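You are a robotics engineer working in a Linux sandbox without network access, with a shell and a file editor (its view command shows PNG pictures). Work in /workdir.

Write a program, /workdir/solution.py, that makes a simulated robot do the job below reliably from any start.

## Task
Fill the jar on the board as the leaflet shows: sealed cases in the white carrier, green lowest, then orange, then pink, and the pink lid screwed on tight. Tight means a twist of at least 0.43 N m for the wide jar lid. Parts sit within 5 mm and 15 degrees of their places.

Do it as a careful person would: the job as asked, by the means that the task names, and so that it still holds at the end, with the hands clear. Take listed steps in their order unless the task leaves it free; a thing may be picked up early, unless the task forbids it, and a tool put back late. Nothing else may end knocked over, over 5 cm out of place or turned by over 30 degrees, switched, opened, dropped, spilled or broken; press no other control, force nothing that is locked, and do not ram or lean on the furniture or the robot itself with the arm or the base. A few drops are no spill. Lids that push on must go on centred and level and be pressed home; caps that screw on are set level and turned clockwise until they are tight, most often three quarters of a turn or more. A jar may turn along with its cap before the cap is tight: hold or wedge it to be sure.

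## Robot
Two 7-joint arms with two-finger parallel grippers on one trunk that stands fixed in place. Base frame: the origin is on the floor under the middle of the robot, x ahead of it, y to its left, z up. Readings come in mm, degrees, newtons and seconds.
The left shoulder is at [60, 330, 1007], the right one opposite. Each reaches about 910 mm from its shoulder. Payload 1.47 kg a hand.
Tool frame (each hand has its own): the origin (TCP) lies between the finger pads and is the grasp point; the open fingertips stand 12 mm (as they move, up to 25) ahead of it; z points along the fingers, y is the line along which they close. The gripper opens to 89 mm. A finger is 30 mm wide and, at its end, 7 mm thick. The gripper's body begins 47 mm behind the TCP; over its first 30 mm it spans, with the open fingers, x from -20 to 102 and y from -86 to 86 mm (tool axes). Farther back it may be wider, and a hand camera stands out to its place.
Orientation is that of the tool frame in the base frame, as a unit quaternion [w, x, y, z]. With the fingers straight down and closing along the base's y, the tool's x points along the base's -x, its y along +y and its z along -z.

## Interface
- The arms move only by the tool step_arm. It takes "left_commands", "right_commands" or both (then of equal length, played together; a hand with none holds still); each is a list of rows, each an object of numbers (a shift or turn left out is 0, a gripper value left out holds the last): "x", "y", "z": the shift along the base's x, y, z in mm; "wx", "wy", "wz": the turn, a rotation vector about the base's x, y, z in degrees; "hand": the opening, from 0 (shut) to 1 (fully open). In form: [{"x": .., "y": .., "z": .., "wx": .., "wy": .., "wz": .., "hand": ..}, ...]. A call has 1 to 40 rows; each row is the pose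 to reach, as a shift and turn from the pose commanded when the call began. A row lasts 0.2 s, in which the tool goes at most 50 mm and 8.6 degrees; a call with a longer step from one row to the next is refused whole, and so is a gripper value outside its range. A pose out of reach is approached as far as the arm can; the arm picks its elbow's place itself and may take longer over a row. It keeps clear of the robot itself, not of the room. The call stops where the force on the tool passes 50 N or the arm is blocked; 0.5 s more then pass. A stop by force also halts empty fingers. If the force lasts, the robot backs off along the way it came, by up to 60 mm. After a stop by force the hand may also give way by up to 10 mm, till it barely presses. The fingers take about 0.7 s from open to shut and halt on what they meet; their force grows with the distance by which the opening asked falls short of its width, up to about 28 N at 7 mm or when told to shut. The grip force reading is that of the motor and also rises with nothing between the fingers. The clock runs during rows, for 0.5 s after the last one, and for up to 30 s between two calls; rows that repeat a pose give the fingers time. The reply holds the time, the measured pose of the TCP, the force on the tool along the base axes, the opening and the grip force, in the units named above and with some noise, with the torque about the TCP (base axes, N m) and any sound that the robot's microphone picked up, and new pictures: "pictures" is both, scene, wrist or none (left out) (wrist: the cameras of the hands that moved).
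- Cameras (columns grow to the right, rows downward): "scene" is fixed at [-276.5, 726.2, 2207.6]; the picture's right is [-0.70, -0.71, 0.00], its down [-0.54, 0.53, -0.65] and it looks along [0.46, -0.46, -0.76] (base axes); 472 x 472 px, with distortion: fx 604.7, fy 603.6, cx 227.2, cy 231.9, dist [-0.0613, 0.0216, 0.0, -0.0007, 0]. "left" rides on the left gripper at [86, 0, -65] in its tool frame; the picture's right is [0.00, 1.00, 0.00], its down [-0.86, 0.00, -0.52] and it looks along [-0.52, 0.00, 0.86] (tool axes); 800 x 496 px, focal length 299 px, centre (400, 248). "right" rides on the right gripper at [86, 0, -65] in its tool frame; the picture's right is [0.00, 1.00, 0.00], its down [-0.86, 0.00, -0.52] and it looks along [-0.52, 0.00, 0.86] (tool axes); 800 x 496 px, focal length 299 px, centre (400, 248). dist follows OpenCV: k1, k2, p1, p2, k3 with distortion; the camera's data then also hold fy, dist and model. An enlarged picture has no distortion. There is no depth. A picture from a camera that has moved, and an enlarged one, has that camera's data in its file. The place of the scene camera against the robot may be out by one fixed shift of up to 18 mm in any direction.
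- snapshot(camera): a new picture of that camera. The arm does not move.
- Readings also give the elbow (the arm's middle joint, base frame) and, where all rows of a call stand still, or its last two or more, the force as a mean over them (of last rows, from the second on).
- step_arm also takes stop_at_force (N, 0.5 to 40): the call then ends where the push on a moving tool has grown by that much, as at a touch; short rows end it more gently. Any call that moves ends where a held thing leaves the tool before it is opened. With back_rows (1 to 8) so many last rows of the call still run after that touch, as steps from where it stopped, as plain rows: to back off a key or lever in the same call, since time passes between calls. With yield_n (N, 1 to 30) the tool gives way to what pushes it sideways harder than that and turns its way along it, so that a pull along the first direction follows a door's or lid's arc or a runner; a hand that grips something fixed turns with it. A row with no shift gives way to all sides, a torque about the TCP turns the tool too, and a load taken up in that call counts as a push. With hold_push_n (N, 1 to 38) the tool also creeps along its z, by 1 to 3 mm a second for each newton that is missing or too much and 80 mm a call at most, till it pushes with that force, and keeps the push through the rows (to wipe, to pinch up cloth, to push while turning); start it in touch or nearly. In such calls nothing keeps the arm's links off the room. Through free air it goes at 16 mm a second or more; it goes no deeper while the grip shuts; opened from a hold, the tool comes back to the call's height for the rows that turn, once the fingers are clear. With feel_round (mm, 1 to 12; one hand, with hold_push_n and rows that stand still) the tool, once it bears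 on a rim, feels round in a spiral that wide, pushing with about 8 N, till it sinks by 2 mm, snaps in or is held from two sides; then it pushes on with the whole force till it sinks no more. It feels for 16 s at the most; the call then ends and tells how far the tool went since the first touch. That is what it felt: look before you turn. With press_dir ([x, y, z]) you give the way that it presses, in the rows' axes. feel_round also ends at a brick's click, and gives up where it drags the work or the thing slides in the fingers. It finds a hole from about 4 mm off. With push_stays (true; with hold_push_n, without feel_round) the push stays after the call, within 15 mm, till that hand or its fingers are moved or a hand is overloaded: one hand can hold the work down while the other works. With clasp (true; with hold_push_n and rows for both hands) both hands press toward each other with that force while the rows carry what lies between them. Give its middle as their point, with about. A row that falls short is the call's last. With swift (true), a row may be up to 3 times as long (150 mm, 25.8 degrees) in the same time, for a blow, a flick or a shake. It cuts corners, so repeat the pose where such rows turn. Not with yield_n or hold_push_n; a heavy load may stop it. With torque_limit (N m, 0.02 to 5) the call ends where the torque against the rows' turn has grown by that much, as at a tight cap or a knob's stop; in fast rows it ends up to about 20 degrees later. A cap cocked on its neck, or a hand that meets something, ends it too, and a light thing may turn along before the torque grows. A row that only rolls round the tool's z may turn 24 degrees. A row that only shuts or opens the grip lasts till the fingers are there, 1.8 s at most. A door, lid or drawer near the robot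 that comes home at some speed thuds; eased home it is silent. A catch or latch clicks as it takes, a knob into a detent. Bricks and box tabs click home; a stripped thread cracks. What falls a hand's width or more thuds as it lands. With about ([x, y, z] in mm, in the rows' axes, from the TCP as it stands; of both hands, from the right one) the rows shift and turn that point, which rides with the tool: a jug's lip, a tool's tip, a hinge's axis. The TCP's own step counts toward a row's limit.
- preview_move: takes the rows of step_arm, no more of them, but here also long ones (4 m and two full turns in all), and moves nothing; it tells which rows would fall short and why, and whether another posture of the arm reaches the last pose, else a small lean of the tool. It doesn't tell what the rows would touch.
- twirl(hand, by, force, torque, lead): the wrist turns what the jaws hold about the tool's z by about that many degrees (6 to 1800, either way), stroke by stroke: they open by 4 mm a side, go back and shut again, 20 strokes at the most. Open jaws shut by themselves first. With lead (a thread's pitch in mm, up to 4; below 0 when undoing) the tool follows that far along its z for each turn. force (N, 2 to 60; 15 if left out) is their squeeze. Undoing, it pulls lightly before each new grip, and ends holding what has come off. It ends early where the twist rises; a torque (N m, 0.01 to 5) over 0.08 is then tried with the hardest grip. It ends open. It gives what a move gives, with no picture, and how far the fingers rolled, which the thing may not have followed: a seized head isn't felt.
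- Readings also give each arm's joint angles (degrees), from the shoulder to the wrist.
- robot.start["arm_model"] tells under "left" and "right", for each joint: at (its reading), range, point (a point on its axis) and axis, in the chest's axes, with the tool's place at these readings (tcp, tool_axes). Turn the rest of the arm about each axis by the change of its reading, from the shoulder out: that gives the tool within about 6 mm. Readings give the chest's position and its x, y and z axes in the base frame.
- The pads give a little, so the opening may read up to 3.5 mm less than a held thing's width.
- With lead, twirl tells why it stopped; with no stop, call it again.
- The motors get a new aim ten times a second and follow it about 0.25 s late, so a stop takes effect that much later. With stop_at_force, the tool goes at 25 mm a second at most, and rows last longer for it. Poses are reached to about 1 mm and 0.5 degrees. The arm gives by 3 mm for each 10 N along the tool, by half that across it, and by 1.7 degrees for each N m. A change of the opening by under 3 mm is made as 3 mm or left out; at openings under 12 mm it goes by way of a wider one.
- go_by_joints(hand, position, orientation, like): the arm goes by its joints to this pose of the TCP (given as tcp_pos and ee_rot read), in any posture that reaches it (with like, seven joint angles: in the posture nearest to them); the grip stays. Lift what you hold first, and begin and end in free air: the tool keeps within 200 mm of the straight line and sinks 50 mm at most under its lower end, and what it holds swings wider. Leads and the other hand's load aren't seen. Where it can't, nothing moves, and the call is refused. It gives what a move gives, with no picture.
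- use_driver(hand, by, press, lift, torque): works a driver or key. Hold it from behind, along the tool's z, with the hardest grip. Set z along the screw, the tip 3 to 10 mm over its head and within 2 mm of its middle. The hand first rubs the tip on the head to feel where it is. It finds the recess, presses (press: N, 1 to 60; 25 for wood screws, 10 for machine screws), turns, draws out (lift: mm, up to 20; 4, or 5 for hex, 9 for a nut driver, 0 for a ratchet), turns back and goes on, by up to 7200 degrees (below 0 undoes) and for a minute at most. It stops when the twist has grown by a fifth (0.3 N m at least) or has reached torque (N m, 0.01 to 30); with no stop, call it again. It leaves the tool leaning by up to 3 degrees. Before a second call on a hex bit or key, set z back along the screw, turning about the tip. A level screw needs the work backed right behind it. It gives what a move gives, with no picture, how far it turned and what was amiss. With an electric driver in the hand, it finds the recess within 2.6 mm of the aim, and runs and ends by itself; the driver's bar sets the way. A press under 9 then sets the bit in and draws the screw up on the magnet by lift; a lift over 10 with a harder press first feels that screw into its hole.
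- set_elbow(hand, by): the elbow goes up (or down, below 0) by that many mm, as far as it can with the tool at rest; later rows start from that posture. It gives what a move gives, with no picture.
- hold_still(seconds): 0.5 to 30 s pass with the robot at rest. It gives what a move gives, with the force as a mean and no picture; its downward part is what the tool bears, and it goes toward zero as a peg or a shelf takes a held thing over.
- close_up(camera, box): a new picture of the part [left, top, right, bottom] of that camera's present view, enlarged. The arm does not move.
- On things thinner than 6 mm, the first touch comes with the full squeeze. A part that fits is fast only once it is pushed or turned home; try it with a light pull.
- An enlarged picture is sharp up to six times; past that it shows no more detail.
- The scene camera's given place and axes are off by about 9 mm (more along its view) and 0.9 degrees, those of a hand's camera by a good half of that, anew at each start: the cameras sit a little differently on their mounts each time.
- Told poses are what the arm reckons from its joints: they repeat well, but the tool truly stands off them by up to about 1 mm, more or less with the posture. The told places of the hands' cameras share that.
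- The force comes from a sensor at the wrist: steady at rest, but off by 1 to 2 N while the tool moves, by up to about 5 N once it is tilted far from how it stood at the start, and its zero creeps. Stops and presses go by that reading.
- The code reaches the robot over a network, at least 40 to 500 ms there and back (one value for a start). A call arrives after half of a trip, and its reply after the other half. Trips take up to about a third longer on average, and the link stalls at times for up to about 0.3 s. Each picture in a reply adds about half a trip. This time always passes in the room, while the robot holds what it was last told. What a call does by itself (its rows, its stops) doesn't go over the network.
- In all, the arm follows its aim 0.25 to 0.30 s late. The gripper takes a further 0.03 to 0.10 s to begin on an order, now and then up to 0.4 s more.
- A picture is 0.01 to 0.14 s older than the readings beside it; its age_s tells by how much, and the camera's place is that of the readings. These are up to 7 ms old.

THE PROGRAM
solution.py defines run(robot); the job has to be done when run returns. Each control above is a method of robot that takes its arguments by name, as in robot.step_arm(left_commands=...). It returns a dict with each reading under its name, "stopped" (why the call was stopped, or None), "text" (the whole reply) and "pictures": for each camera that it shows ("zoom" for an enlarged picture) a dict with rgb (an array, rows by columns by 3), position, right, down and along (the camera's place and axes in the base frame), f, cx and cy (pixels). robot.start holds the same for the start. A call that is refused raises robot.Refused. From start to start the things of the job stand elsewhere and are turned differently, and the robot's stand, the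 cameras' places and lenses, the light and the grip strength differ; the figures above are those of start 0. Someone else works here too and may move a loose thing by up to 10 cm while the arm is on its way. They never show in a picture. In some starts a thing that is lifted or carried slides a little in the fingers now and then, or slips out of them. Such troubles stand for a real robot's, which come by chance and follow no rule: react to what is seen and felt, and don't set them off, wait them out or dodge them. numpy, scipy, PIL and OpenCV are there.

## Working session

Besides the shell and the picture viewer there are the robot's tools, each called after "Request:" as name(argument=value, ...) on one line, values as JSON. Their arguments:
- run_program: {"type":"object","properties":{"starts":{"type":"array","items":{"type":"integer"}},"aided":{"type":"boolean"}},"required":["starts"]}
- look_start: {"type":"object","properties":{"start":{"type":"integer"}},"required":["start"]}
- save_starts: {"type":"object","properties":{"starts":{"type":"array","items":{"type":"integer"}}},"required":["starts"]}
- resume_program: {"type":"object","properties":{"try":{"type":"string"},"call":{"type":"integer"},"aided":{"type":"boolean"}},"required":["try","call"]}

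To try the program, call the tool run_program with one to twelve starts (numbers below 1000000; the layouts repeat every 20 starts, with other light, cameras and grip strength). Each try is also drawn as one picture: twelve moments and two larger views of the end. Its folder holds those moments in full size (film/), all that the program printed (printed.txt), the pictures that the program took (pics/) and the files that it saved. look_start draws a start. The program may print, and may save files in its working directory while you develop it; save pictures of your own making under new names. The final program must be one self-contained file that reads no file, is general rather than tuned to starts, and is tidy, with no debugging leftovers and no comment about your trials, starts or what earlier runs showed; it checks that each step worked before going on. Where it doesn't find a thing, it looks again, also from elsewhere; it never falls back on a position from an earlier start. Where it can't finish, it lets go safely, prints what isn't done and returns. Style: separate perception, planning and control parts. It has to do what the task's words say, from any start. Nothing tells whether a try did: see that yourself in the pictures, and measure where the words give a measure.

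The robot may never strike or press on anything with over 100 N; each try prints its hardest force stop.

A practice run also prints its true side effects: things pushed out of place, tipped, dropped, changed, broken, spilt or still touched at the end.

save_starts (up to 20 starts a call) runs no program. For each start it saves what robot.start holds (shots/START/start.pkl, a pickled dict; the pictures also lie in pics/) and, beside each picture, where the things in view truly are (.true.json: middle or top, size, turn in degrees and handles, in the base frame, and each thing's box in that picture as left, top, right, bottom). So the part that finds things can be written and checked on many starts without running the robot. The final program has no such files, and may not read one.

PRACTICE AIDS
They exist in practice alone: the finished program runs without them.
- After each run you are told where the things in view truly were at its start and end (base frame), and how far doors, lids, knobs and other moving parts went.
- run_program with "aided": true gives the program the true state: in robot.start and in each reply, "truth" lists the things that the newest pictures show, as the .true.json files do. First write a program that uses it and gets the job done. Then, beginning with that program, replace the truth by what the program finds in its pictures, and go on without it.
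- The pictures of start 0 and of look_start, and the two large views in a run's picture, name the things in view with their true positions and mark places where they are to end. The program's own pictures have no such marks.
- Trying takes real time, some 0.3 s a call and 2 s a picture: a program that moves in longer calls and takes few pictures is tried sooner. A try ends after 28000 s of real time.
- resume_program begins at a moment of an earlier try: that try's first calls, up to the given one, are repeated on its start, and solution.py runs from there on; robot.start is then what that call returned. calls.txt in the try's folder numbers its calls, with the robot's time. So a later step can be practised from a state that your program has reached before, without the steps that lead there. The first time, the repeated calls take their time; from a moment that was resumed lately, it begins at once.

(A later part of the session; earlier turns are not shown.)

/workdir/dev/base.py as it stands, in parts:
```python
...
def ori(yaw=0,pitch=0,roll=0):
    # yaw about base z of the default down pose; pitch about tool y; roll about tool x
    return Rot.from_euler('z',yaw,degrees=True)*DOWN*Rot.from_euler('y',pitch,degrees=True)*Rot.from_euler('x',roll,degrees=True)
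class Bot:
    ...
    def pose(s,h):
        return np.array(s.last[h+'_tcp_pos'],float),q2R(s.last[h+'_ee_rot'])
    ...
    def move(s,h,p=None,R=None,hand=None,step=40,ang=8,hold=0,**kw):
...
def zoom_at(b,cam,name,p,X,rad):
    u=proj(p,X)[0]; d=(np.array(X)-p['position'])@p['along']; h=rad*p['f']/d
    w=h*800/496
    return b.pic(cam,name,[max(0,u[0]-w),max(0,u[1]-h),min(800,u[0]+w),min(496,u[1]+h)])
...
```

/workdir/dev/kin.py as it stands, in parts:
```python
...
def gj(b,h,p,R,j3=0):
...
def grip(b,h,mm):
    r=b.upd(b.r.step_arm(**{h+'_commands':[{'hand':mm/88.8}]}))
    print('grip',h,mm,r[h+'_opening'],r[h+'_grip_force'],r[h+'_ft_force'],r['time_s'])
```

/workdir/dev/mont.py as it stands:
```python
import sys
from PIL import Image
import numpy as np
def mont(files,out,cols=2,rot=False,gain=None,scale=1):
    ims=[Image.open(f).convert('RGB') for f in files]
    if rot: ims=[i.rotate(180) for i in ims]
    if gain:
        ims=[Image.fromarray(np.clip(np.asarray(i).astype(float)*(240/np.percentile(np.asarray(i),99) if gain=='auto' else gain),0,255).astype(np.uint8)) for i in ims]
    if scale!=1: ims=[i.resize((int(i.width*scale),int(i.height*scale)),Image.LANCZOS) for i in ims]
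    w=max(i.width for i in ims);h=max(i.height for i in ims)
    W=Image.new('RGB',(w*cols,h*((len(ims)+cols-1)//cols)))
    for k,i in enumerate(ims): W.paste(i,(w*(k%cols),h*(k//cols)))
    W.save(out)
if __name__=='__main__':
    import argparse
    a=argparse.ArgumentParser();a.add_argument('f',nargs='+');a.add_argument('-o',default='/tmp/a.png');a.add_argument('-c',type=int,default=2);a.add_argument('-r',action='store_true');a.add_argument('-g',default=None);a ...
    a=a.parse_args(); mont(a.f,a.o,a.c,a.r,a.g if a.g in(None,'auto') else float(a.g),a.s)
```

Request:
run_program(starts=[1], aided=true)

```text
start 1: the program crashed; ended at 2 s after 1 calls; force stops 0; side effects: none; picture: runs/005_start1/film.png
truly, at the start (base frame, mm): case carrier middle [455.0, -40.0, 805.0], turned -60.0 degrees; sealed case middle [536.0, 83.0, 770.0], turned -18.0 degrees; sealed case middle [678.0, 139.0, 764.0], turned 89.0 degrees; sealed case middle [484.0, -239.0, 770.0], turned -163.0 degrees; sealed case middle [603.0, 219.0, 770.0], turned -123.0 degrees; sealed case middle [445.0, 198.0, 770.0], turned -145.0 degrees; sealed case middle [384.0, -243.0, 767.0], turned -71.0 degrees; sealed case middle [509.0, 191.0, 770.0], turned 110.0 degrees; sealed case middle [472.0, -169.0, 770.0], turned -30.0 degrees; sealed case middle [650.0, 57.0, 770.0], turned 81.0 degrees; wide jar lid middle [585.0, -225.0, 782.0], turned -90.0 degrees; wide jar middle [587.0, -40.0, 810.0], turned -90.0 degrees; jar board middle [527.0, -40.0, 759.0], turned -90.0 degrees; jar lid middle [755.0, -98.0, 859.0], turned -160.0 degrees; case lid middle [703.0, 292.0, 769.0], turned to -0.0 degrees (shut 0.0, open 170.0); spare case middle [703.0, 292.0,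 759.0], turned -96.0 degrees
truly, at the end (base frame, mm): case carrier middle [455.0, -40.0, 805.0], turned -60.0 degrees; sealed case middle [536.0, 83.0, 770.0], turned -18.0 degrees; sealed case middle [678.0, 139.0, 764.0], turned 89.0 degrees; sealed case middle [484.0, -239.0, 770.0], turned -163.0 degrees; sealed case middle [603.0, 219.0, 770.0], turned -123.0 degrees; sealed case middle [445.0, 198.0, 770.0], turned -145.0 degrees; sealed case middle [384.0, -243.0, 767.0], turned -71.0 degrees; sealed case middle [509.0, 191.0, 770.0], turned 110.0 degrees; sealed case middle [472.0, -169.0, 770.0], turned -30.0 degrees; sealed case middle [650.0, 57.0, 770.0], turned 81.0 degrees; wide jar lid middle [585.0, -225.0, 782.0], turned -90.0 degrees; wide jar middle [587.0, -40.0, 810.0], turned -90.0 degrees; jar board middle [527.0, -40.0, 759.0], turned -90.0 degrees; jar lid middle [755.0, -98.0, 859.0], turned -160.0 degrees
truly, parts that move: case lid turns from 0 (shut) to 170 (open) degrees: -0 at the start, -0 to -0 on the way, -0 at the end
gj left [ 330  380 1080] -> [ 330.8  379.8 1080.1] angerr 0.14 like [ -11.  -40.   -0.  133.    0.   87. -171.] got [-7.2, -39.7, -2.1, 132.4, -1.4, 87.2, -168.9] None t 2.3 real 3.7
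Traceback (most recent call last):
  File "solution.py", line 95, in run
    p,R=cam_pose_for([*J,800],260,0,31.3); gj(b,h,p,R); look('jar_top',[*J,800],85)
                                           ~~^^^^^^^^^
  File "solution.py", line 78, in gj
    q[6]=(q[6]+180)%360-180
          ~^^^
TypeError: 'NoneType' object is not subscriptable
```

```bash
cd /workdir; cd runs/005_start1; cat printed.txt; python3 ../../dev/mont.py jar_top.png jar_0.png jar_120.png knob.png car_hover.png car_in.png car_in2.png case_hover.png -c 2 -o /tmp/a.png
```

```text
gj left [ 330  380 1080] -> [ 330.8  379.8 1080.1] angerr 0.14 like [ -11.  -40.   -0.  133.    0.   87. -171.] got [-7.2, -39.7, -2.1, 132.4, -1.4, 87.2, -168.9] None t 2.3 real 3.7
Traceback (most recent call last):
  File "solution.py", line 95, in run
    p,R=cam_pose_for([*J,800],260,0,31.3); gj(b,h,p,R); look('jar_top',[*J,800],85)
                                           ~~^^^^^^^^^
  File "solution.py", line 78, in gj
    q[6]=(q[6]+180)%360-180
          ~^^^
TypeError: 'NoneType' object is not subscriptableTraceback (most recent call last):
  File "/workdir/runs/005_start1/../../dev/mont.py", line 17, in <module>
    a=a.parse_args(); mont(a.f,a.o,a.c,a.r,a.g if a.g in(None,'auto') else float(a.g),a.s)
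                      ~~~~^^^^^^^^^^^^^^^^^^^^^^^^^^^^^^^^^^^^^^^^^^^^^^^^^^^^^^^^^^^^^^^^
  File "/workdir/runs/005_start1/../../dev/mont.py", line 5, in mont
    ims=[Image.open(f).convert('RGB') for f in files]
         ~~~~~~~~~~^^^
    fp = builtins.open(filename, "rb")
FileNotFoundError: [Errno 2] No such file or directory: 'jar_top.png'
```

View /tmp/a.png

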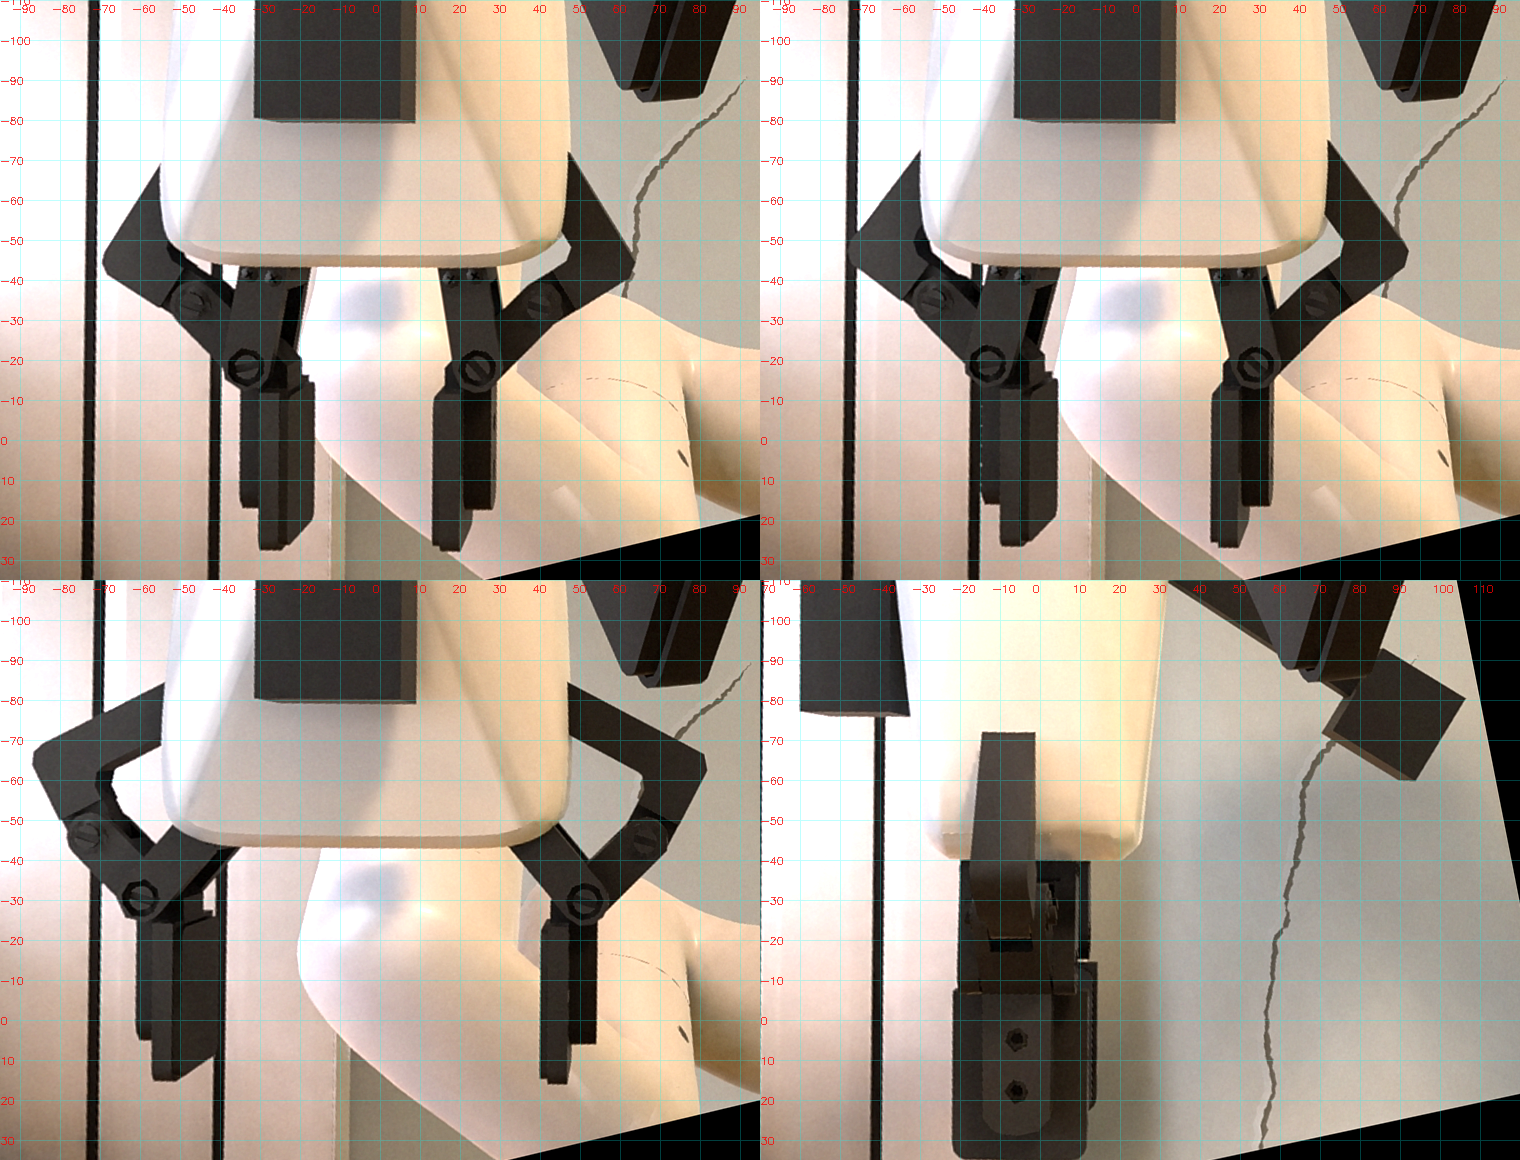

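```bash
cd /workdir; sed -i 's/p,R=cam_pose_for(\[\*J,800\],260,0,31.3); gj(b,h,p,R)/p,R=cam_pose_for([*J,800],260,-150,28); gj(b,h,p,R)/' solution.py
```

```text
(no output)
```

Request:
run_program(starts=[1], aided=true)

```text
start 1: the program ran to its end; ended at 38 s after 24 calls; force stops 0; side effects: none; picture: runs/006_start1/film.png
truly, at the start (base frame, mm): case carrier middle [455.0, -40.0, 805.0], turned -60.0 degrees; sealed case middle [536.0, 83.0, 770.0], turned -18.0 degrees; sealed case middle [678.0, 139.0, 764.0], turned 89.0 degrees; sealed case middle [484.0, -239.0, 770.0], turned -163.0 degrees; sealed case middle [603.0, 219.0, 770.0], turned -123.0 degrees; sealed case middle [445.0, 198.0, 770.0], turned -145.0 degrees; sealed case middle [384.0, -243.0, 767.0], turned -71.0 degrees; sealed case middle [509.0, 191.0, 770.0], turned 110.0 degrees; sealed case middle [472.0, -169.0, 770.0], turned -30.0 degrees; sealed case middle [650.0, 57.0, 770.0], turned 81.0 degrees; wide jar lid middle [585.0, -225.0, 782.0], turned -90.0 degrees; wide jar middle [587.0, -40.0, 810.0], turned -90.0 degrees; jar board middle [527.0, -40.0, 759.0], turned -90.0 degrees; jar lid middle [755.0, -98.0, 859.0], turned -160.0 degrees; case lid middle [703.0, 292.0, 769.0], turned to -0.0 degrees (shut 0.0, open 170.0); spare case middle [703.0, 292.0, 759.0], turned -96.0 degrees
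truly, at the end (base frame, mm): case carrier middle [588.0, -42.0, 809.0], turned -60.0 degrees; sealed case middle [536.0, 83.0, 770.0], turned -18.0 degrees; sealed case middle [678.0, 139.0, 764.0], turned 89.0 degrees; sealed case middle [484.0, -239.0, 770.0], turned -163.0 degrees; sealed case middle [603.0, 219.0, 770.0], turned -123.0 degrees; sealed case middle [445.0, 198.0, 770.0], turned -145.0 degrees; sealed case middle [384.0, -243.0, 767.0], turned -71.0 degrees; sealed case middle [509.0, 191.0, 770.0], turned 110.0 degrees; sealed case middle [472.0, -169.0, 770.0], turned -30.0 degrees; sealed case middle [650.0, 57.0, 770.0], turned 81.0 degrees; wide jar lid middle [585.0, -225.0, 782.0], turned -90.0 degrees; jar board middle [527.0, -40.0, 759.0], turned -90.0 degrees; wide jar middle [587.0, -40.0, 810.0], turned -90.0 degrees; jar lid middle [755.0, -98.0, 859.0], turned -160.0 degrees; jar leaflet middle [770.0, -375.0, 883.0], turned -90.0 degrees; knobbed jar middle [755.0, -98.0, 800.0], turned -160.0 degrees
truly, parts that move: case lid turns from 0 (shut) to 170 (open) degrees: -0 at the start, -0 to -0 on the way, -0 at the end
real 2.192760467529297
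move right [587. -40. 855.] -> [587.2 -40.5 864.6] angerr 0.41 F [-0.2, -0.3, 0.4] open 15.7 stop stopped in row 13 (right hand): the force on the tool changed by as much as was asked; the commanded pose now lies on the row's line, as far along as the tool got t 30.0
time_s: 30.0
left_tcp_pos: [330.8, 379.2, 1079.8]
left_ee_rot: [0.0, -0.173, 0.985, 0.0]
left_ft_force: [0.4, 0.0, -0.2]
left_ft_torque: [0.01, 0.06, 0.0]
left_opening: 88.8
left_grip_force: 0.1
left_joint angles: [-7.3, -39.7, -2.0, 132.4, -1.3, 87.2, -168.9]
left_elbow: [-86.3, 313.0, 1265.9]
right_tcp_pos: [587.2, -40.5, 864.6]
right_ee_rot: [0.002, -0.003, 1.0, 0.0]
right_ft_force: [-0.2, -0.3, 0.4]
right_ft_torque: [0.04, -0.03, 0.0]
right_opening: 15.7
right_grip_force: 27.7
right_joint angles: [28.3, 30.8, 0.7, 92.1, -0.5, 57.0, -151.2]
right_elbow: [230.9, -236.8, 1232.1]
right joints allow a turn about the tool's z of: [360.0, -30.0]
chest position: [-0.1, -0.1, 1007.0]
chest axes: [[1.0, 0.0, 0.0], [0.0, 1.0, 0.0], [0.0, 0.0, 1.0]]
stopped in row 13 (right hand): the force on the tool changed by as much as was asked; the commanded pose now lies on the row's line, as far along as the tool got
pic real 3.535761594772339
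grip right 30 30.0 0.1 [-0.1, -0.2, 0.0] 31.5
move right [587. -40. 930.] -> [586.1 -40.5 929.3] angerr 0.28 F [-0.6, 0.9, -0.4] open 30.0 stop None t 32.6
pic real 2.344505786895752
gj right [ 484. -239.  880.] -> [ 484.  -238.3  880.5] angerr 0.11 like [ 12.  -0.  -0. 132.  -0.  48. -95.] got [14.9, -0.1, -2.7, 132.4, 0.0, 47.6, -94.8] None t 35.7 real 3.7
grip right 50 50.0 0.0 [-0.1, 0.0, -0.2] 37.5
pic real 2.2663347721099854
time_s: 37.5
left_tcp_pos: [330.8, 379.2, 1079.8]
left_ee_rot: [0.0, -0.173, 0.985, 0.0]
left_ft_force: [0.1, -0.2, 0.0]
left_mean force: [0.02, -0.25, -0.07]
left_ft_torque: [0.03, 0.01, 0.0]
left_opening: 88.8
left_grip_force: 0.1
left_joint angles: [-7.3, -39.7, -2.0, 132.4, -1.3, 87.2, -168.9]
left_elbow: [-86.3, 313.0, 1265.9]
right_tcp_pos: [483.9, -239.3, 879.5]
right_ee_rot: [0.0, 0.595, 0.804, 0.001]
right_ft_force: [-0.1, 0.0, -0.2]
right_mean force: [-0.34, -0.03, -0.02]
right_ft_torque: [-0.01, -0.01, 0.0]
right_opening: 50.0
right_grip_force: 0.0
right_joint angles: [14.9, -0.1, -2.8, 132.5, 0.0, 47.5, -94.9]
right_elbow: [111.0, -319.0, 1300.0]
right joints allow a turn about the tool's z of: [270.0, -80.0]
chest position: [-0.1, -0.1, 1007.0]
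chest axes: [[1.0, 0.0, 0.0], [0.0, 1.0, 0.0], [0.0, 0.0, 1.0]]
```

```bash
cd /workdir; cd runs/006_start1; python3 ../../dev/mont.py jar_top.png jar_0.png jar_120.png knob.png car_hover.png car_in.png car_in2.png case_hover.png -c 2 -o /tmp/a.png; grep -E "^(gj|move|grip|pic)" printed.txt
```

```text
gj left [ 330  380 1080] -> [ 330.9  379.1 1079.8] angerr 0.08 like [ -11.  -40.   -0.  133.    0.   87. -171.] got [-7.4, -39.6, -1.9, 132.4, -1.2, 87.2, -168.9] None t 2.3 real 3.4
gj right [560.8 -55.1 961.8] -> [560.8 -55.4 961.4] angerr 0.19 like [ 29.   4.   0. 125.   2.  24.  -3.] got [39.6, 3.9, -11.0, 124.6, 3.2, 23.7, -3.7] None t 5.8 real 5.3
pic real 3.9540858268737793
gj right [587. -40. 930.] -> [587.2 -39.9 930.7] angerr 0.32 like [  29.   27.   -0.   86.   -0.   66. -151.] got [27.7, 27.2, 1.6, 86.5, -1.1, 66.3, -150.4] None t 10.0 real 6.1
pic real 2.4001474380493164
gj right [587. -40. 930.] -> [587.5 -40.  930. ] angerr 0.19 like [ 29.  27.  -0.  86.  -0.  66. -31.] got [29.9, 27.3, -1.4, 86.4, 0.8, 66.2, -31.8] None t 13.6 real 5.9
pic real 3.3260974884033203
gj right [455. -40. 900.] -> [455.2 -39.6 899.7] angerr 0.28 like [  36.    8.   -0.  119.   -0.   53. -144.] got [32.7, 8.0, 3.7, 118.9, -0.7, 52.9, -143.0] None t 17.2 real 5.1
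grip right 30 29.7 0.0 [-0.6, -0.2, 0.1] 18.4
move right [455. -40. 860.] -> [454.7 -40.9 860.5] angerr 0.43 F [0.0, -0.1, 0.4] open 29.7 stop None t 19.4
pic real 3.044994831085205
grip right 0 15.7 28.2 [0.0, 0.3, 0.4] 21.0
move right [455. -40. 980.] -> [455.2 -39.3 980.4] angerr 0.11 F [-0.8, -0.1, -0.2] open 15.7 stop None t 22.4
move right [587. -40. 980.] -> [587.1 -39.7 980.1] angerr 0.28 F [-0.5, 0.3, 0.0] open 15.7 stop None t 23.9
pic real 2.192760467529297
move right [587. -40. 855.] -> [587.2 -40.5 864.6] angerr 0.41 F [-0.2, -0.3, 0.4] open 15.7 stop stopped in row 13 (right hand): the force on the tool changed by as much as was asked; the commanded pose now lies on the row's line, as far along as the tool got t 30.0
pic real 3.535761594772339
grip right 30 30.0 0.1 [-0.1, -0.2, 0.0] 31.5
move right [587. -40. 930.] -> [586.1 -40.5 929.3] angerr 0.28 F [-0.6, 0.9, -0.4] open 30.0 stop None t 32.6
pic real 2.344505786895752
gj right [ 484. -239.  880.] -> [ 484.  -238.3  880.5] angerr 0.11 like [ 12.  -0.  -0. 132.  -0.  48. -95.] got [14.9, -0.1, -2.7, 132.4, 0.0, 47.6, -94.8] None t 35.7 real 3.7
grip right 50 50.0 0.0 [-0.1, 0.0, -0.2] 37.5
pic real 2.2663347721099854
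```

View /tmp/a.png

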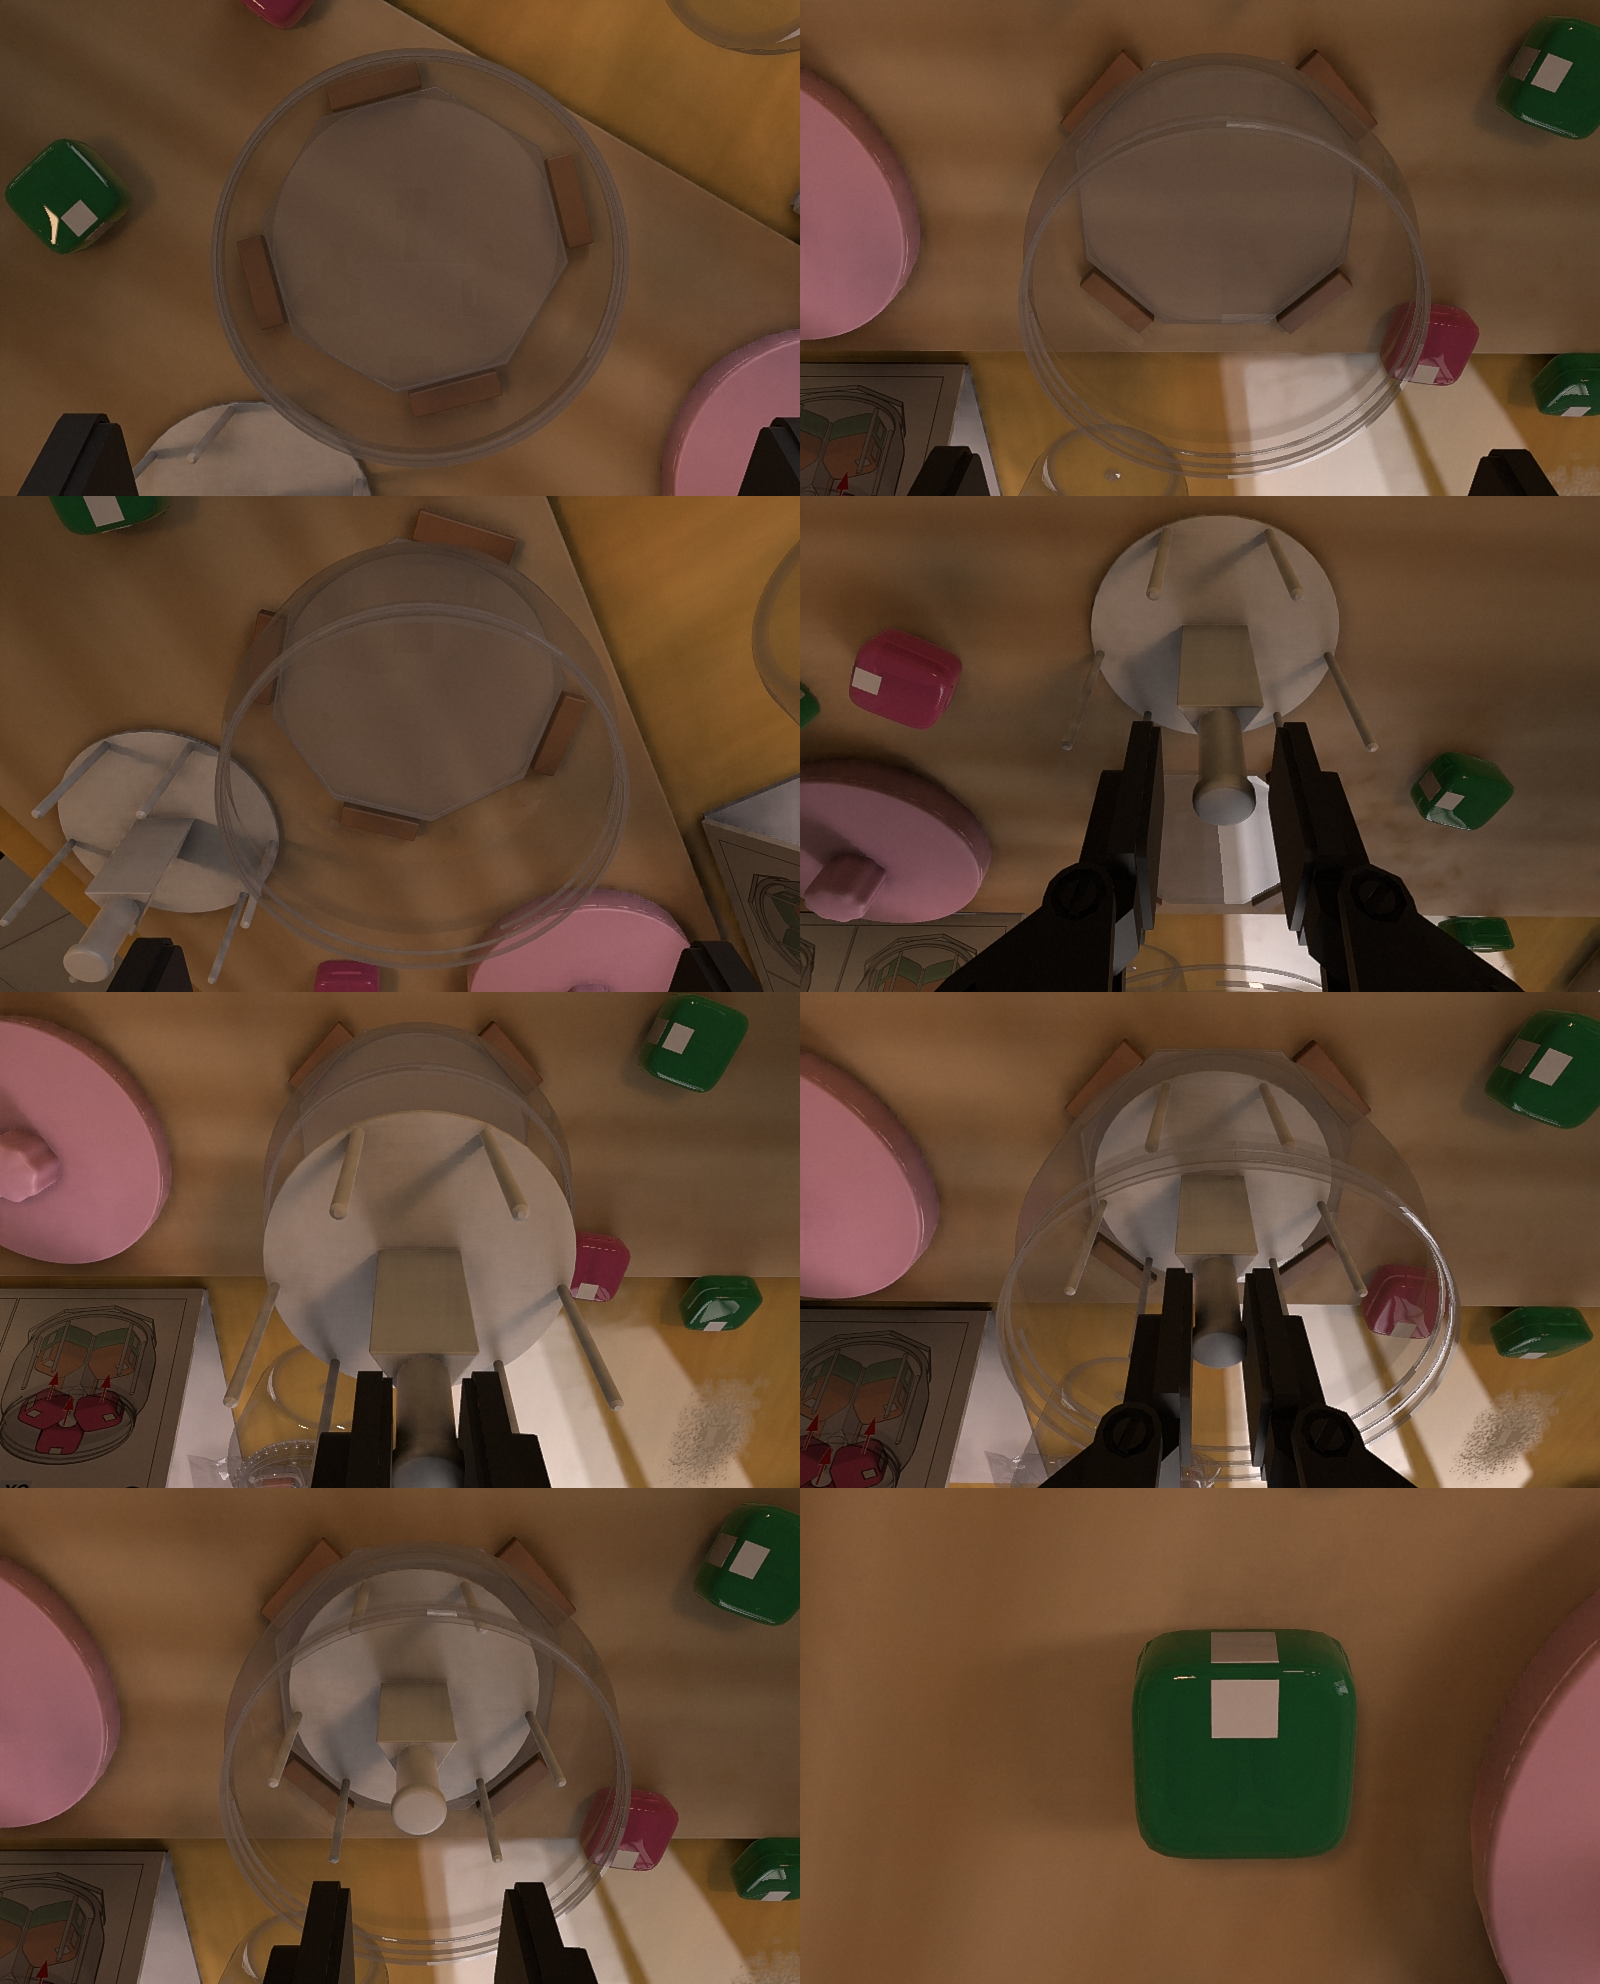

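```bash
cd /workdir; cat >> dev/kin.py <<'EOF'
def look(b,h,name,X,rad):
    p,R=b.pose(h); cam=dict(position=p+R.apply([86,0,-65]),right=R.apply([0,1,0]),down=R.apply([-.854,0,-.52]),along=R.apply([-.52,0,.854]),f=298.6,cx=400,cy=248)
    return zoom_at(b,h,name,cam,X,rad)
def dirv(a): return np.array([np.cos(np.radians(a)),np.sin(np.radians(a))])
EOF
cat dev/base.py dev/kin.py > solution.py; cat >> solution.py <<'EOF'
def run(robot):
    robot.start['arm_model']=pickle.load(open('/workdir/shots/1/start.pkl','rb'))['arm_model'] if 'arm_model' not in robot.start else robot.start['arm_model']
    b=Bot(robot); h='right'
    C=np.array([587.5,-41.])
    for k,(G,yaw,bay,off) in enumerate([((484,-239),-163,180,8),((536,83),-18,60,4)]):
        G=np.array(G,float); sd=yaw-90; R=ori(sd-180)
        P=G-off*dirv(sd)
        if k: gj(b,h,[*P,920],R); grip(b,h,46)
        b.move(h,[*P,830],R)
        for i in range(3): b.move(h,[*P,830],R)
        b.move(h,[*P,796.5],R)
        grip(b,h,0); look(b,h,f'held{k}a',[*G,772],35)
        b.move(h,[*P,920],R)
        R=ori(bay-180); P=C+(27.3-off)*dirv(bay)
        gj(b,h,[*P,920],R)
        b.move(h,[*P,885],R); b.move(h,[*P,885],R); b.move(h,[*P,885],R)
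        look(b,h,f'held{k}b',[*P,835],60)
        b.move(h,[*P,820],R,step=5,stop_at_force=3)
        look(b,h,f'held{k}c',[*P,810],60)
        p,_=b.pose(h); b.move(h,p+[0,0,4],R)
        grip(b,h,39); print(b.last['text'].split('chest axes')[1])
        b.move(h,[*P,920],R); look(b,h,f'held{k}d',[*C,800],70)
        print([t for t in b.r.snapshot(camera=h)['truth'] if np.hypot(*(np.array(t['centre'][:2])-C))<60])
EOF
```

```text
(no output)
```

Request:
resume_program(try="006_start1", call=24, aided=true)

```text
start 1: the program ran to its end; ended at 93 s after 42 calls; force stops 0; side effects: none; picture: runs/007_start1/film.png
truly, at the start (base frame, mm): case carrier middle [455.0, -40.0, 805.0], turned -60.0 degrees; sealed case middle [536.0, 83.0, 770.0], turned -18.0 degrees; sealed case middle [678.0, 139.0, 764.0], turned 89.0 degrees; sealed case middle [484.0, -239.0, 770.0], turned -163.0 degrees; sealed case middle [603.0, 219.0, 770.0], turned -123.0 degrees; sealed case middle [445.0, 198.0, 770.0], turned -145.0 degrees; sealed case middle [384.0, -243.0, 767.0], turned -71.0 degrees; sealed case middle [509.0, 191.0, 770.0], turned 110.0 degrees; sealed case middle [472.0, -169.0, 770.0], turned -30.0 degrees; sealed case middle [650.0, 57.0, 770.0], turned 81.0 degrees; wide jar lid middle [585.0, -225.0, 782.0], turned -90.0 degrees; wide jar middle [587.0, -40.0, 810.0], turned -90.0 degrees; jar board middle [527.0, -40.0, 759.0], turned -90.0 degrees; jar lid middle [755.0, -98.0, 859.0], turned -160.0 degrees; case lid middle [703.0, 292.0, 769.0], turned to -0.0 degrees (shut 0.0, open 170.0); spare case middle [703.0, 292.0, 759.0], turned -96.0 degrees
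truly, at the end (base frame, mm): case carrier middle [587.0, -43.0, 809.0], turned -59.0 degrees; sealed case middle [600.0, -20.0, 778.0], turned 150.0 degrees; sealed case middle [678.0, 139.0, 764.0], turned 89.0 degrees; sealed case middle [560.0, -42.0, 778.0], turned -95.0 degrees; sealed case middle [603.0, 219.0, 770.0], turned -123.0 degrees; sealed case middle [445.0, 198.0, 770.0], turned -145.0 degrees; sealed case middle [383.0, -243.0, 767.0], turned -71.0 degrees; sealed case middle [509.0, 191.0, 770.0], turned 110.0 degrees; sealed case middle [472.0, -169.0, 770.0], turned -30.0 degrees; sealed case middle [650.0, 57.0, 770.0], turned 81.0 degrees; wide jar lid middle [585.0, -225.0, 782.0], turned -90.0 degrees; wide jar middle [587.0, -41.0, 810.0], turned -90.0 degrees; jar board middle [527.0, -40.0, 759.0], turned -90.0 degrees; jar lid middle [755.0, -98.0, 859.0], turned -160.0 degrees; knobbed jar middle [755.0, -98.0, 800.0], turned -160.0 degrees; case lid middle [844.0, -63.0, 784.0], turned to -0.0 degrees (shut 0.0, open 170.0)
truly, parts that move: case lid turns from 0 (shut) to 170 (open) degrees: -0 at the start, -0 to -0 on the way, -0 at the end
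 -1.5, 76.1, 1.0, 69.0, 148.6] None t 66.9 real 6.4
grip right 46 45.9 0.1 [-0.4, 0.0, 0.1] 68.0
move right [537.2  86.8 830. ] -> [537.1  86.7 830.7] angerr 0.18 F [-0.1, -0.2, 0.8] open 45.9 stop None t 69.2
move right [537.2  86.8 830. ] -> [537.1  86.3 829.3] angerr 0.16 F [-0.4, 0.2, 0.0] open 45.9 stop None t 70.0
move right [537.2  86.8 830. ] -> [536.6  88.1 829.1] angerr 0.58 F [-0.1, -0.2, 1.0] open 45.9 stop None t 70.8
move right [537.2  86.8 830. ] -> [537.8  85.9 830.2] angerr 0.16 F [-0.5, 0.0, -0.2] open 45.9 stop None t 71.8
move right [537.2  86.8 796.5] -> [537.3  86.6 796. ] angerr 0.16 F [-0.6, -0.3, 0.0] open 45.9 stop None t 72.8
grip right 0 34.8 27.2 [-0.3, -0.1, 0.1] 74.3
move right [537.2  86.8 920. ] -> [536.6  86.7 919.7] angerr 0.12 F [-0.4, 0.2, -0.2] open 34.8 stop None t 76.5
gj right [599.2 -20.8 920. ] -> [599.3 -21.  919.2] angerr 0.25 like [ 30.  32.   0.  81.  -0.  67. -30.] got [28.6, 32.1, 1.8, 80.8, -1.3, 67.2, -29.5] None t 80.8 real 7.4
move right [599.2 -20.8 885. ] -> [599.2 -20.7 886.5] angerr 0.11 F [-0.7, -0.4, 0.1] open 34.8 stop None t 82.4
move right [599.2 -20.8 885. ] -> [599.3 -20.3 884.6] angerr 0.11 F [-0.5, -0.3, 0.2] open 34.8 stop None t 83.2
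move right [599.2 -20.8 885. ] -> [599.1 -21.4 884.3] angerr 0.47 F [-0.4, -0.7, 0.0] open 34.8 stop None t 84.8
move right [599.2 -20.8 820. ] -> [599.2 -20.9 832.1] angerr 0.32 F [-0.6, -0.5, 0.5] open 34.8 stop stopped in row 13 (right hand): the force on the tool changed by as much as was asked; the commanded pose now lies on the row's line, as far along as the tool got t 88.5
move right [599.2 -20.9 836.1] -> [599.2 -20.8 836.7] angerr 0.11 F [-0.1, -0.3, -0.1] open 34.8 stop None t 89.9
grip right 39 38.9 0.1 [-0.3, -0.3, -0.1] 91.0
: [[1.0, 0.0, 0.0], [0.0, 1.0, 0.0], [0.0, 0.0, 1.0]]
move right [599.2 -20.8 920. ] -> [598.7 -21.2 919.4] angerr 0.00 F [-0.4, -0.5, -0.5] open 38.9 stop None t 92.2
[{'name': 'case carrier', 'centre': [587.0, -43.0, 809.0], 'size': [101.0, 101.0, 89.0], 'yaw': -59.0, 'tilt': 0, 'foot_top_z': [765.0, 854.0]}, {'name': 'sealed case', 'centre': [600.0, -20.0, 778.0], 'size': [35.0, 35.0, 18.0], 'yaw': 150.0, 'tilt': 0, 'foot_top_z': [769.0, 787.0]}, {'name': 'sealed case', 'centre': [560.0, -42.0, 778.0], 'size': [35.0, 35.0, 18.0], 'yaw': -95.0, 'tilt': 0, 'foot_top_z': [769.0, 787.0]}, {'name': 'wide jar', 'centre': [587.0, -41.0, 810.0], 'size': [126.0, 126.0, 98.0], 'yaw': -90.0, 'tilt': 0, 'foot_top_z': [761.0, 859.0]}]
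```

```bash
cd /workdir; cd runs/007*; python3 ../../dev/mont.py held*.png -c 2 -g 1.4 -o /tmp/a.png; cut -c1-220 printed.txt
```

```text
move right [ 486.3 -246.7  830. ] -> [ 486.7 -246.4  830.5] angerr 0.11 F [-0.1, 0.1, 0.1] open 50.0 stop None t 39.2
move right [ 486.3 -246.7  830. ] -> [ 486.2 -246.2  830.4] angerr 0.11 F [-0.3, -0.2, -0.2] open 50.0 stop None t 40.1
move right [ 486.3 -246.7  830. ] -> [ 485.8 -247.4  829.3] angerr 0.34 F [-0.4, -0.2, -0.3] open 50.0 stop None t 40.9
move right [ 486.3 -246.7  830. ] -> [ 486.  -246.3  830.5] angerr 0.34 F [-0.5, 0.2, -0.2] open 50.0 stop None t 41.7
move right [ 486.3 -246.7  796.5] -> [ 486.1 -246.9  796.1] angerr 0.34 F [-0.9, 0.4, -0.1] open 50.0 stop None t 42.5
grip right 0 34.8 28.1 [-0.7, -0.3, 0.1] 43.7
move right [ 486.3 -246.7  920. ] -> [ 485.7 -246.3  920.1] angerr 0.26 F [-0.3, -0.2, -0.6] open 34.8 stop None t 45.9
gj right [568.2 -41.  920. ] -> [567.9 -40.8 919.8] angerr 0.28 like [  30.   24.   -0.   93.   -0.   63. -150.] got [29.2, 24.3, 0.5, 92.6, -0.1, 63.2, -150.2] None t 47.8 real 3.7
move right [568.2 -41.  885. ] -> [568.7 -41.5 885.6] angerr 0.26 F [0.0, -0.3, -0.1] open 34.8 stop None t 49.4
move right [568.2 -41.  885. ] -> [567.6 -40.  884.4] angerr 0.26 F [-0.2, 0.3, 0.3] open 34.8 stop None t 51.0
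move right [568.2 -41.  885. ] -> [569.  -41.6 884.5] angerr 0.36 F [-0.5, 0.2, 0.0] open 34.8 stop None t 51.8
move right [568.2 -41.  820. ] -> [567.9 -41.4 831.9] angerr 0.41 F [-0.8, -0.6, -0.3] open 34.8 stop stopped in row 13 (right hand): the force on the tool changed by as much as was asked; the commanded pose now lies on 
move right [567.9 -41.4 835.9] -> [567.7 -41.3 835.2] angerr 0.36 F [-0.5, -0.1, -0.1] open 34.8 stop None t 57.0
grip right 39 38.9 0.0 [-0.4, -0.2, 0.0] 58.0
: [[1.0, 0.0, 0.0], [0.0, 1.0, 0.0], [0.0, 0.0, 1.0]]
move right [568.2 -41.  920. ] -> [568.5 -40.7 921.4] angerr 0.16 F [0.0, -0.2, 0.2] open 38.9 stop None t 59.5
[{'name': 'case carrier', 'centre': [586.0, -42.0, 809.0], 'size': [101.0, 101.0, 89.0], 'yaw': -59.0, 'tilt': 0, 'foot_top_z': [765.0, 854.0]}, {'name': 'sealed case', 'centre': [560.0, -42.0, 778.0], 'size': [35.0, 35.
gj right [537.2  86.8 920. ] -> [537.7  87.  920.4] angerr 0.18 like [ 41.  35.  -0.  76.  -0.  69. 149.] got [42.1, 34.8, -1.5, 76.1, 1.0, 69.0, 148.6] None t 66.9 real 6.4
grip right 46 45.9 0.1 [-0.4, 0.0, 0.1] 68.0
move right [537.2  86.8 830. ] -> [537.1  86.7 830.7] angerr 0.18 F [-0.1, -0.2, 0.8] open 45.9 stop None t 69.2
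move right [537.2  86.8 830. ] -> [537.1  86.3 829.3] angerr 0.16 F [-0.4, 0.2, 0.0] open 45.9 stop None t 70.0
move right [537.2  86.8 830. ] -> [536.6  88.1 829.1] angerr 0.58 F [-0.1, -0.2, 1.0] open 45.9 stop None t 70.8
move right [537.2  86.8 830. ] -> [537.8  85.9 830.2] angerr 0.16 F [-0.5, 0.0, -0.2] open 45.9 stop None t 71.8
move right [537.2  86.8 796.5] -> [537.3  86.6 796. ] angerr 0.16 F [-0.6, -0.3, 0.0] open 45.9 stop None t 72.8
grip right 0 34.8 27.2 [-0.3, -0.1, 0.1] 74.3
move right [537.2  86.8 920. ] -> [536.6  86.7 919.7] angerr 0.12 F [-0.4, 0.2, -0.2] open 34.8 stop None t 76.5
gj right [599.2 -20.8 920. ] -> [599.3 -21.  919.2] angerr 0.25 like [ 30.  32.   0.  81.  -0.  67. -30.] got [28.6, 32.1, 1.8, 80.8, -1.3, 67.2, -29.5] None t 80.8 real 7.4
move right [599.2 -20.8 885. ] -> [599.2 -20.7 886.5] angerr 0.11 F [-0.7, -0.4, 0.1] open 34.8 stop None t 82.4
move right [599.2 -20.8 885. ] -> [599.3 -20.3 884.6] angerr 0.11 F [-0.5, -0.3, 0.2] open 34.8 stop None t 83.2
move right [599.2 -20.8 885. ] -> [599.1 -21.4 884.3] angerr 0.47 F [-0.4, -0.7, 0.0] open 34.8 stop None t 84.8
move right [599.2 -20.8 820. ] -> [599.2 -20.9 832.1] angerr 0.32 F [-0.6, -0.5, 0.5] open 34.8 stop stopped in row 13 (right hand): the force on the tool changed by as much as was asked; the commanded pose now lies on t
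move right [599.2 -20.9 836.1] -> [599.2 -20.8 836.7] angerr 0.11 F [-0.1, -0.3, -0.1] open 34.8 stop None t 89.9
grip right 39 38.9 0.1 [-0.3, -0.3, -0.1] 91.0
: [[1.0, 0.0, 0.0], [0.0, 1.0, 0.0], [0.0, 0.0, 1.0]]
move right [599.2 -20.8 920. ] -> [598.7 -21.2 919.4] angerr 0.00 F [-0.4, -0.5, -0.5] open 38.9 stop None t 92.2
[{'name': 'case carrier', 'centre': [587.0, -43.0, 809.0], 'size': [101.0, 101.0, 89.0], 'yaw': -59.0, 'tilt': 0, 'foot_top_z': [765.0, 854.0]}, {'name': 'sealed case', 'centre': [600.0, -20.0, 778.0], 'size': [35.0, 35.
```

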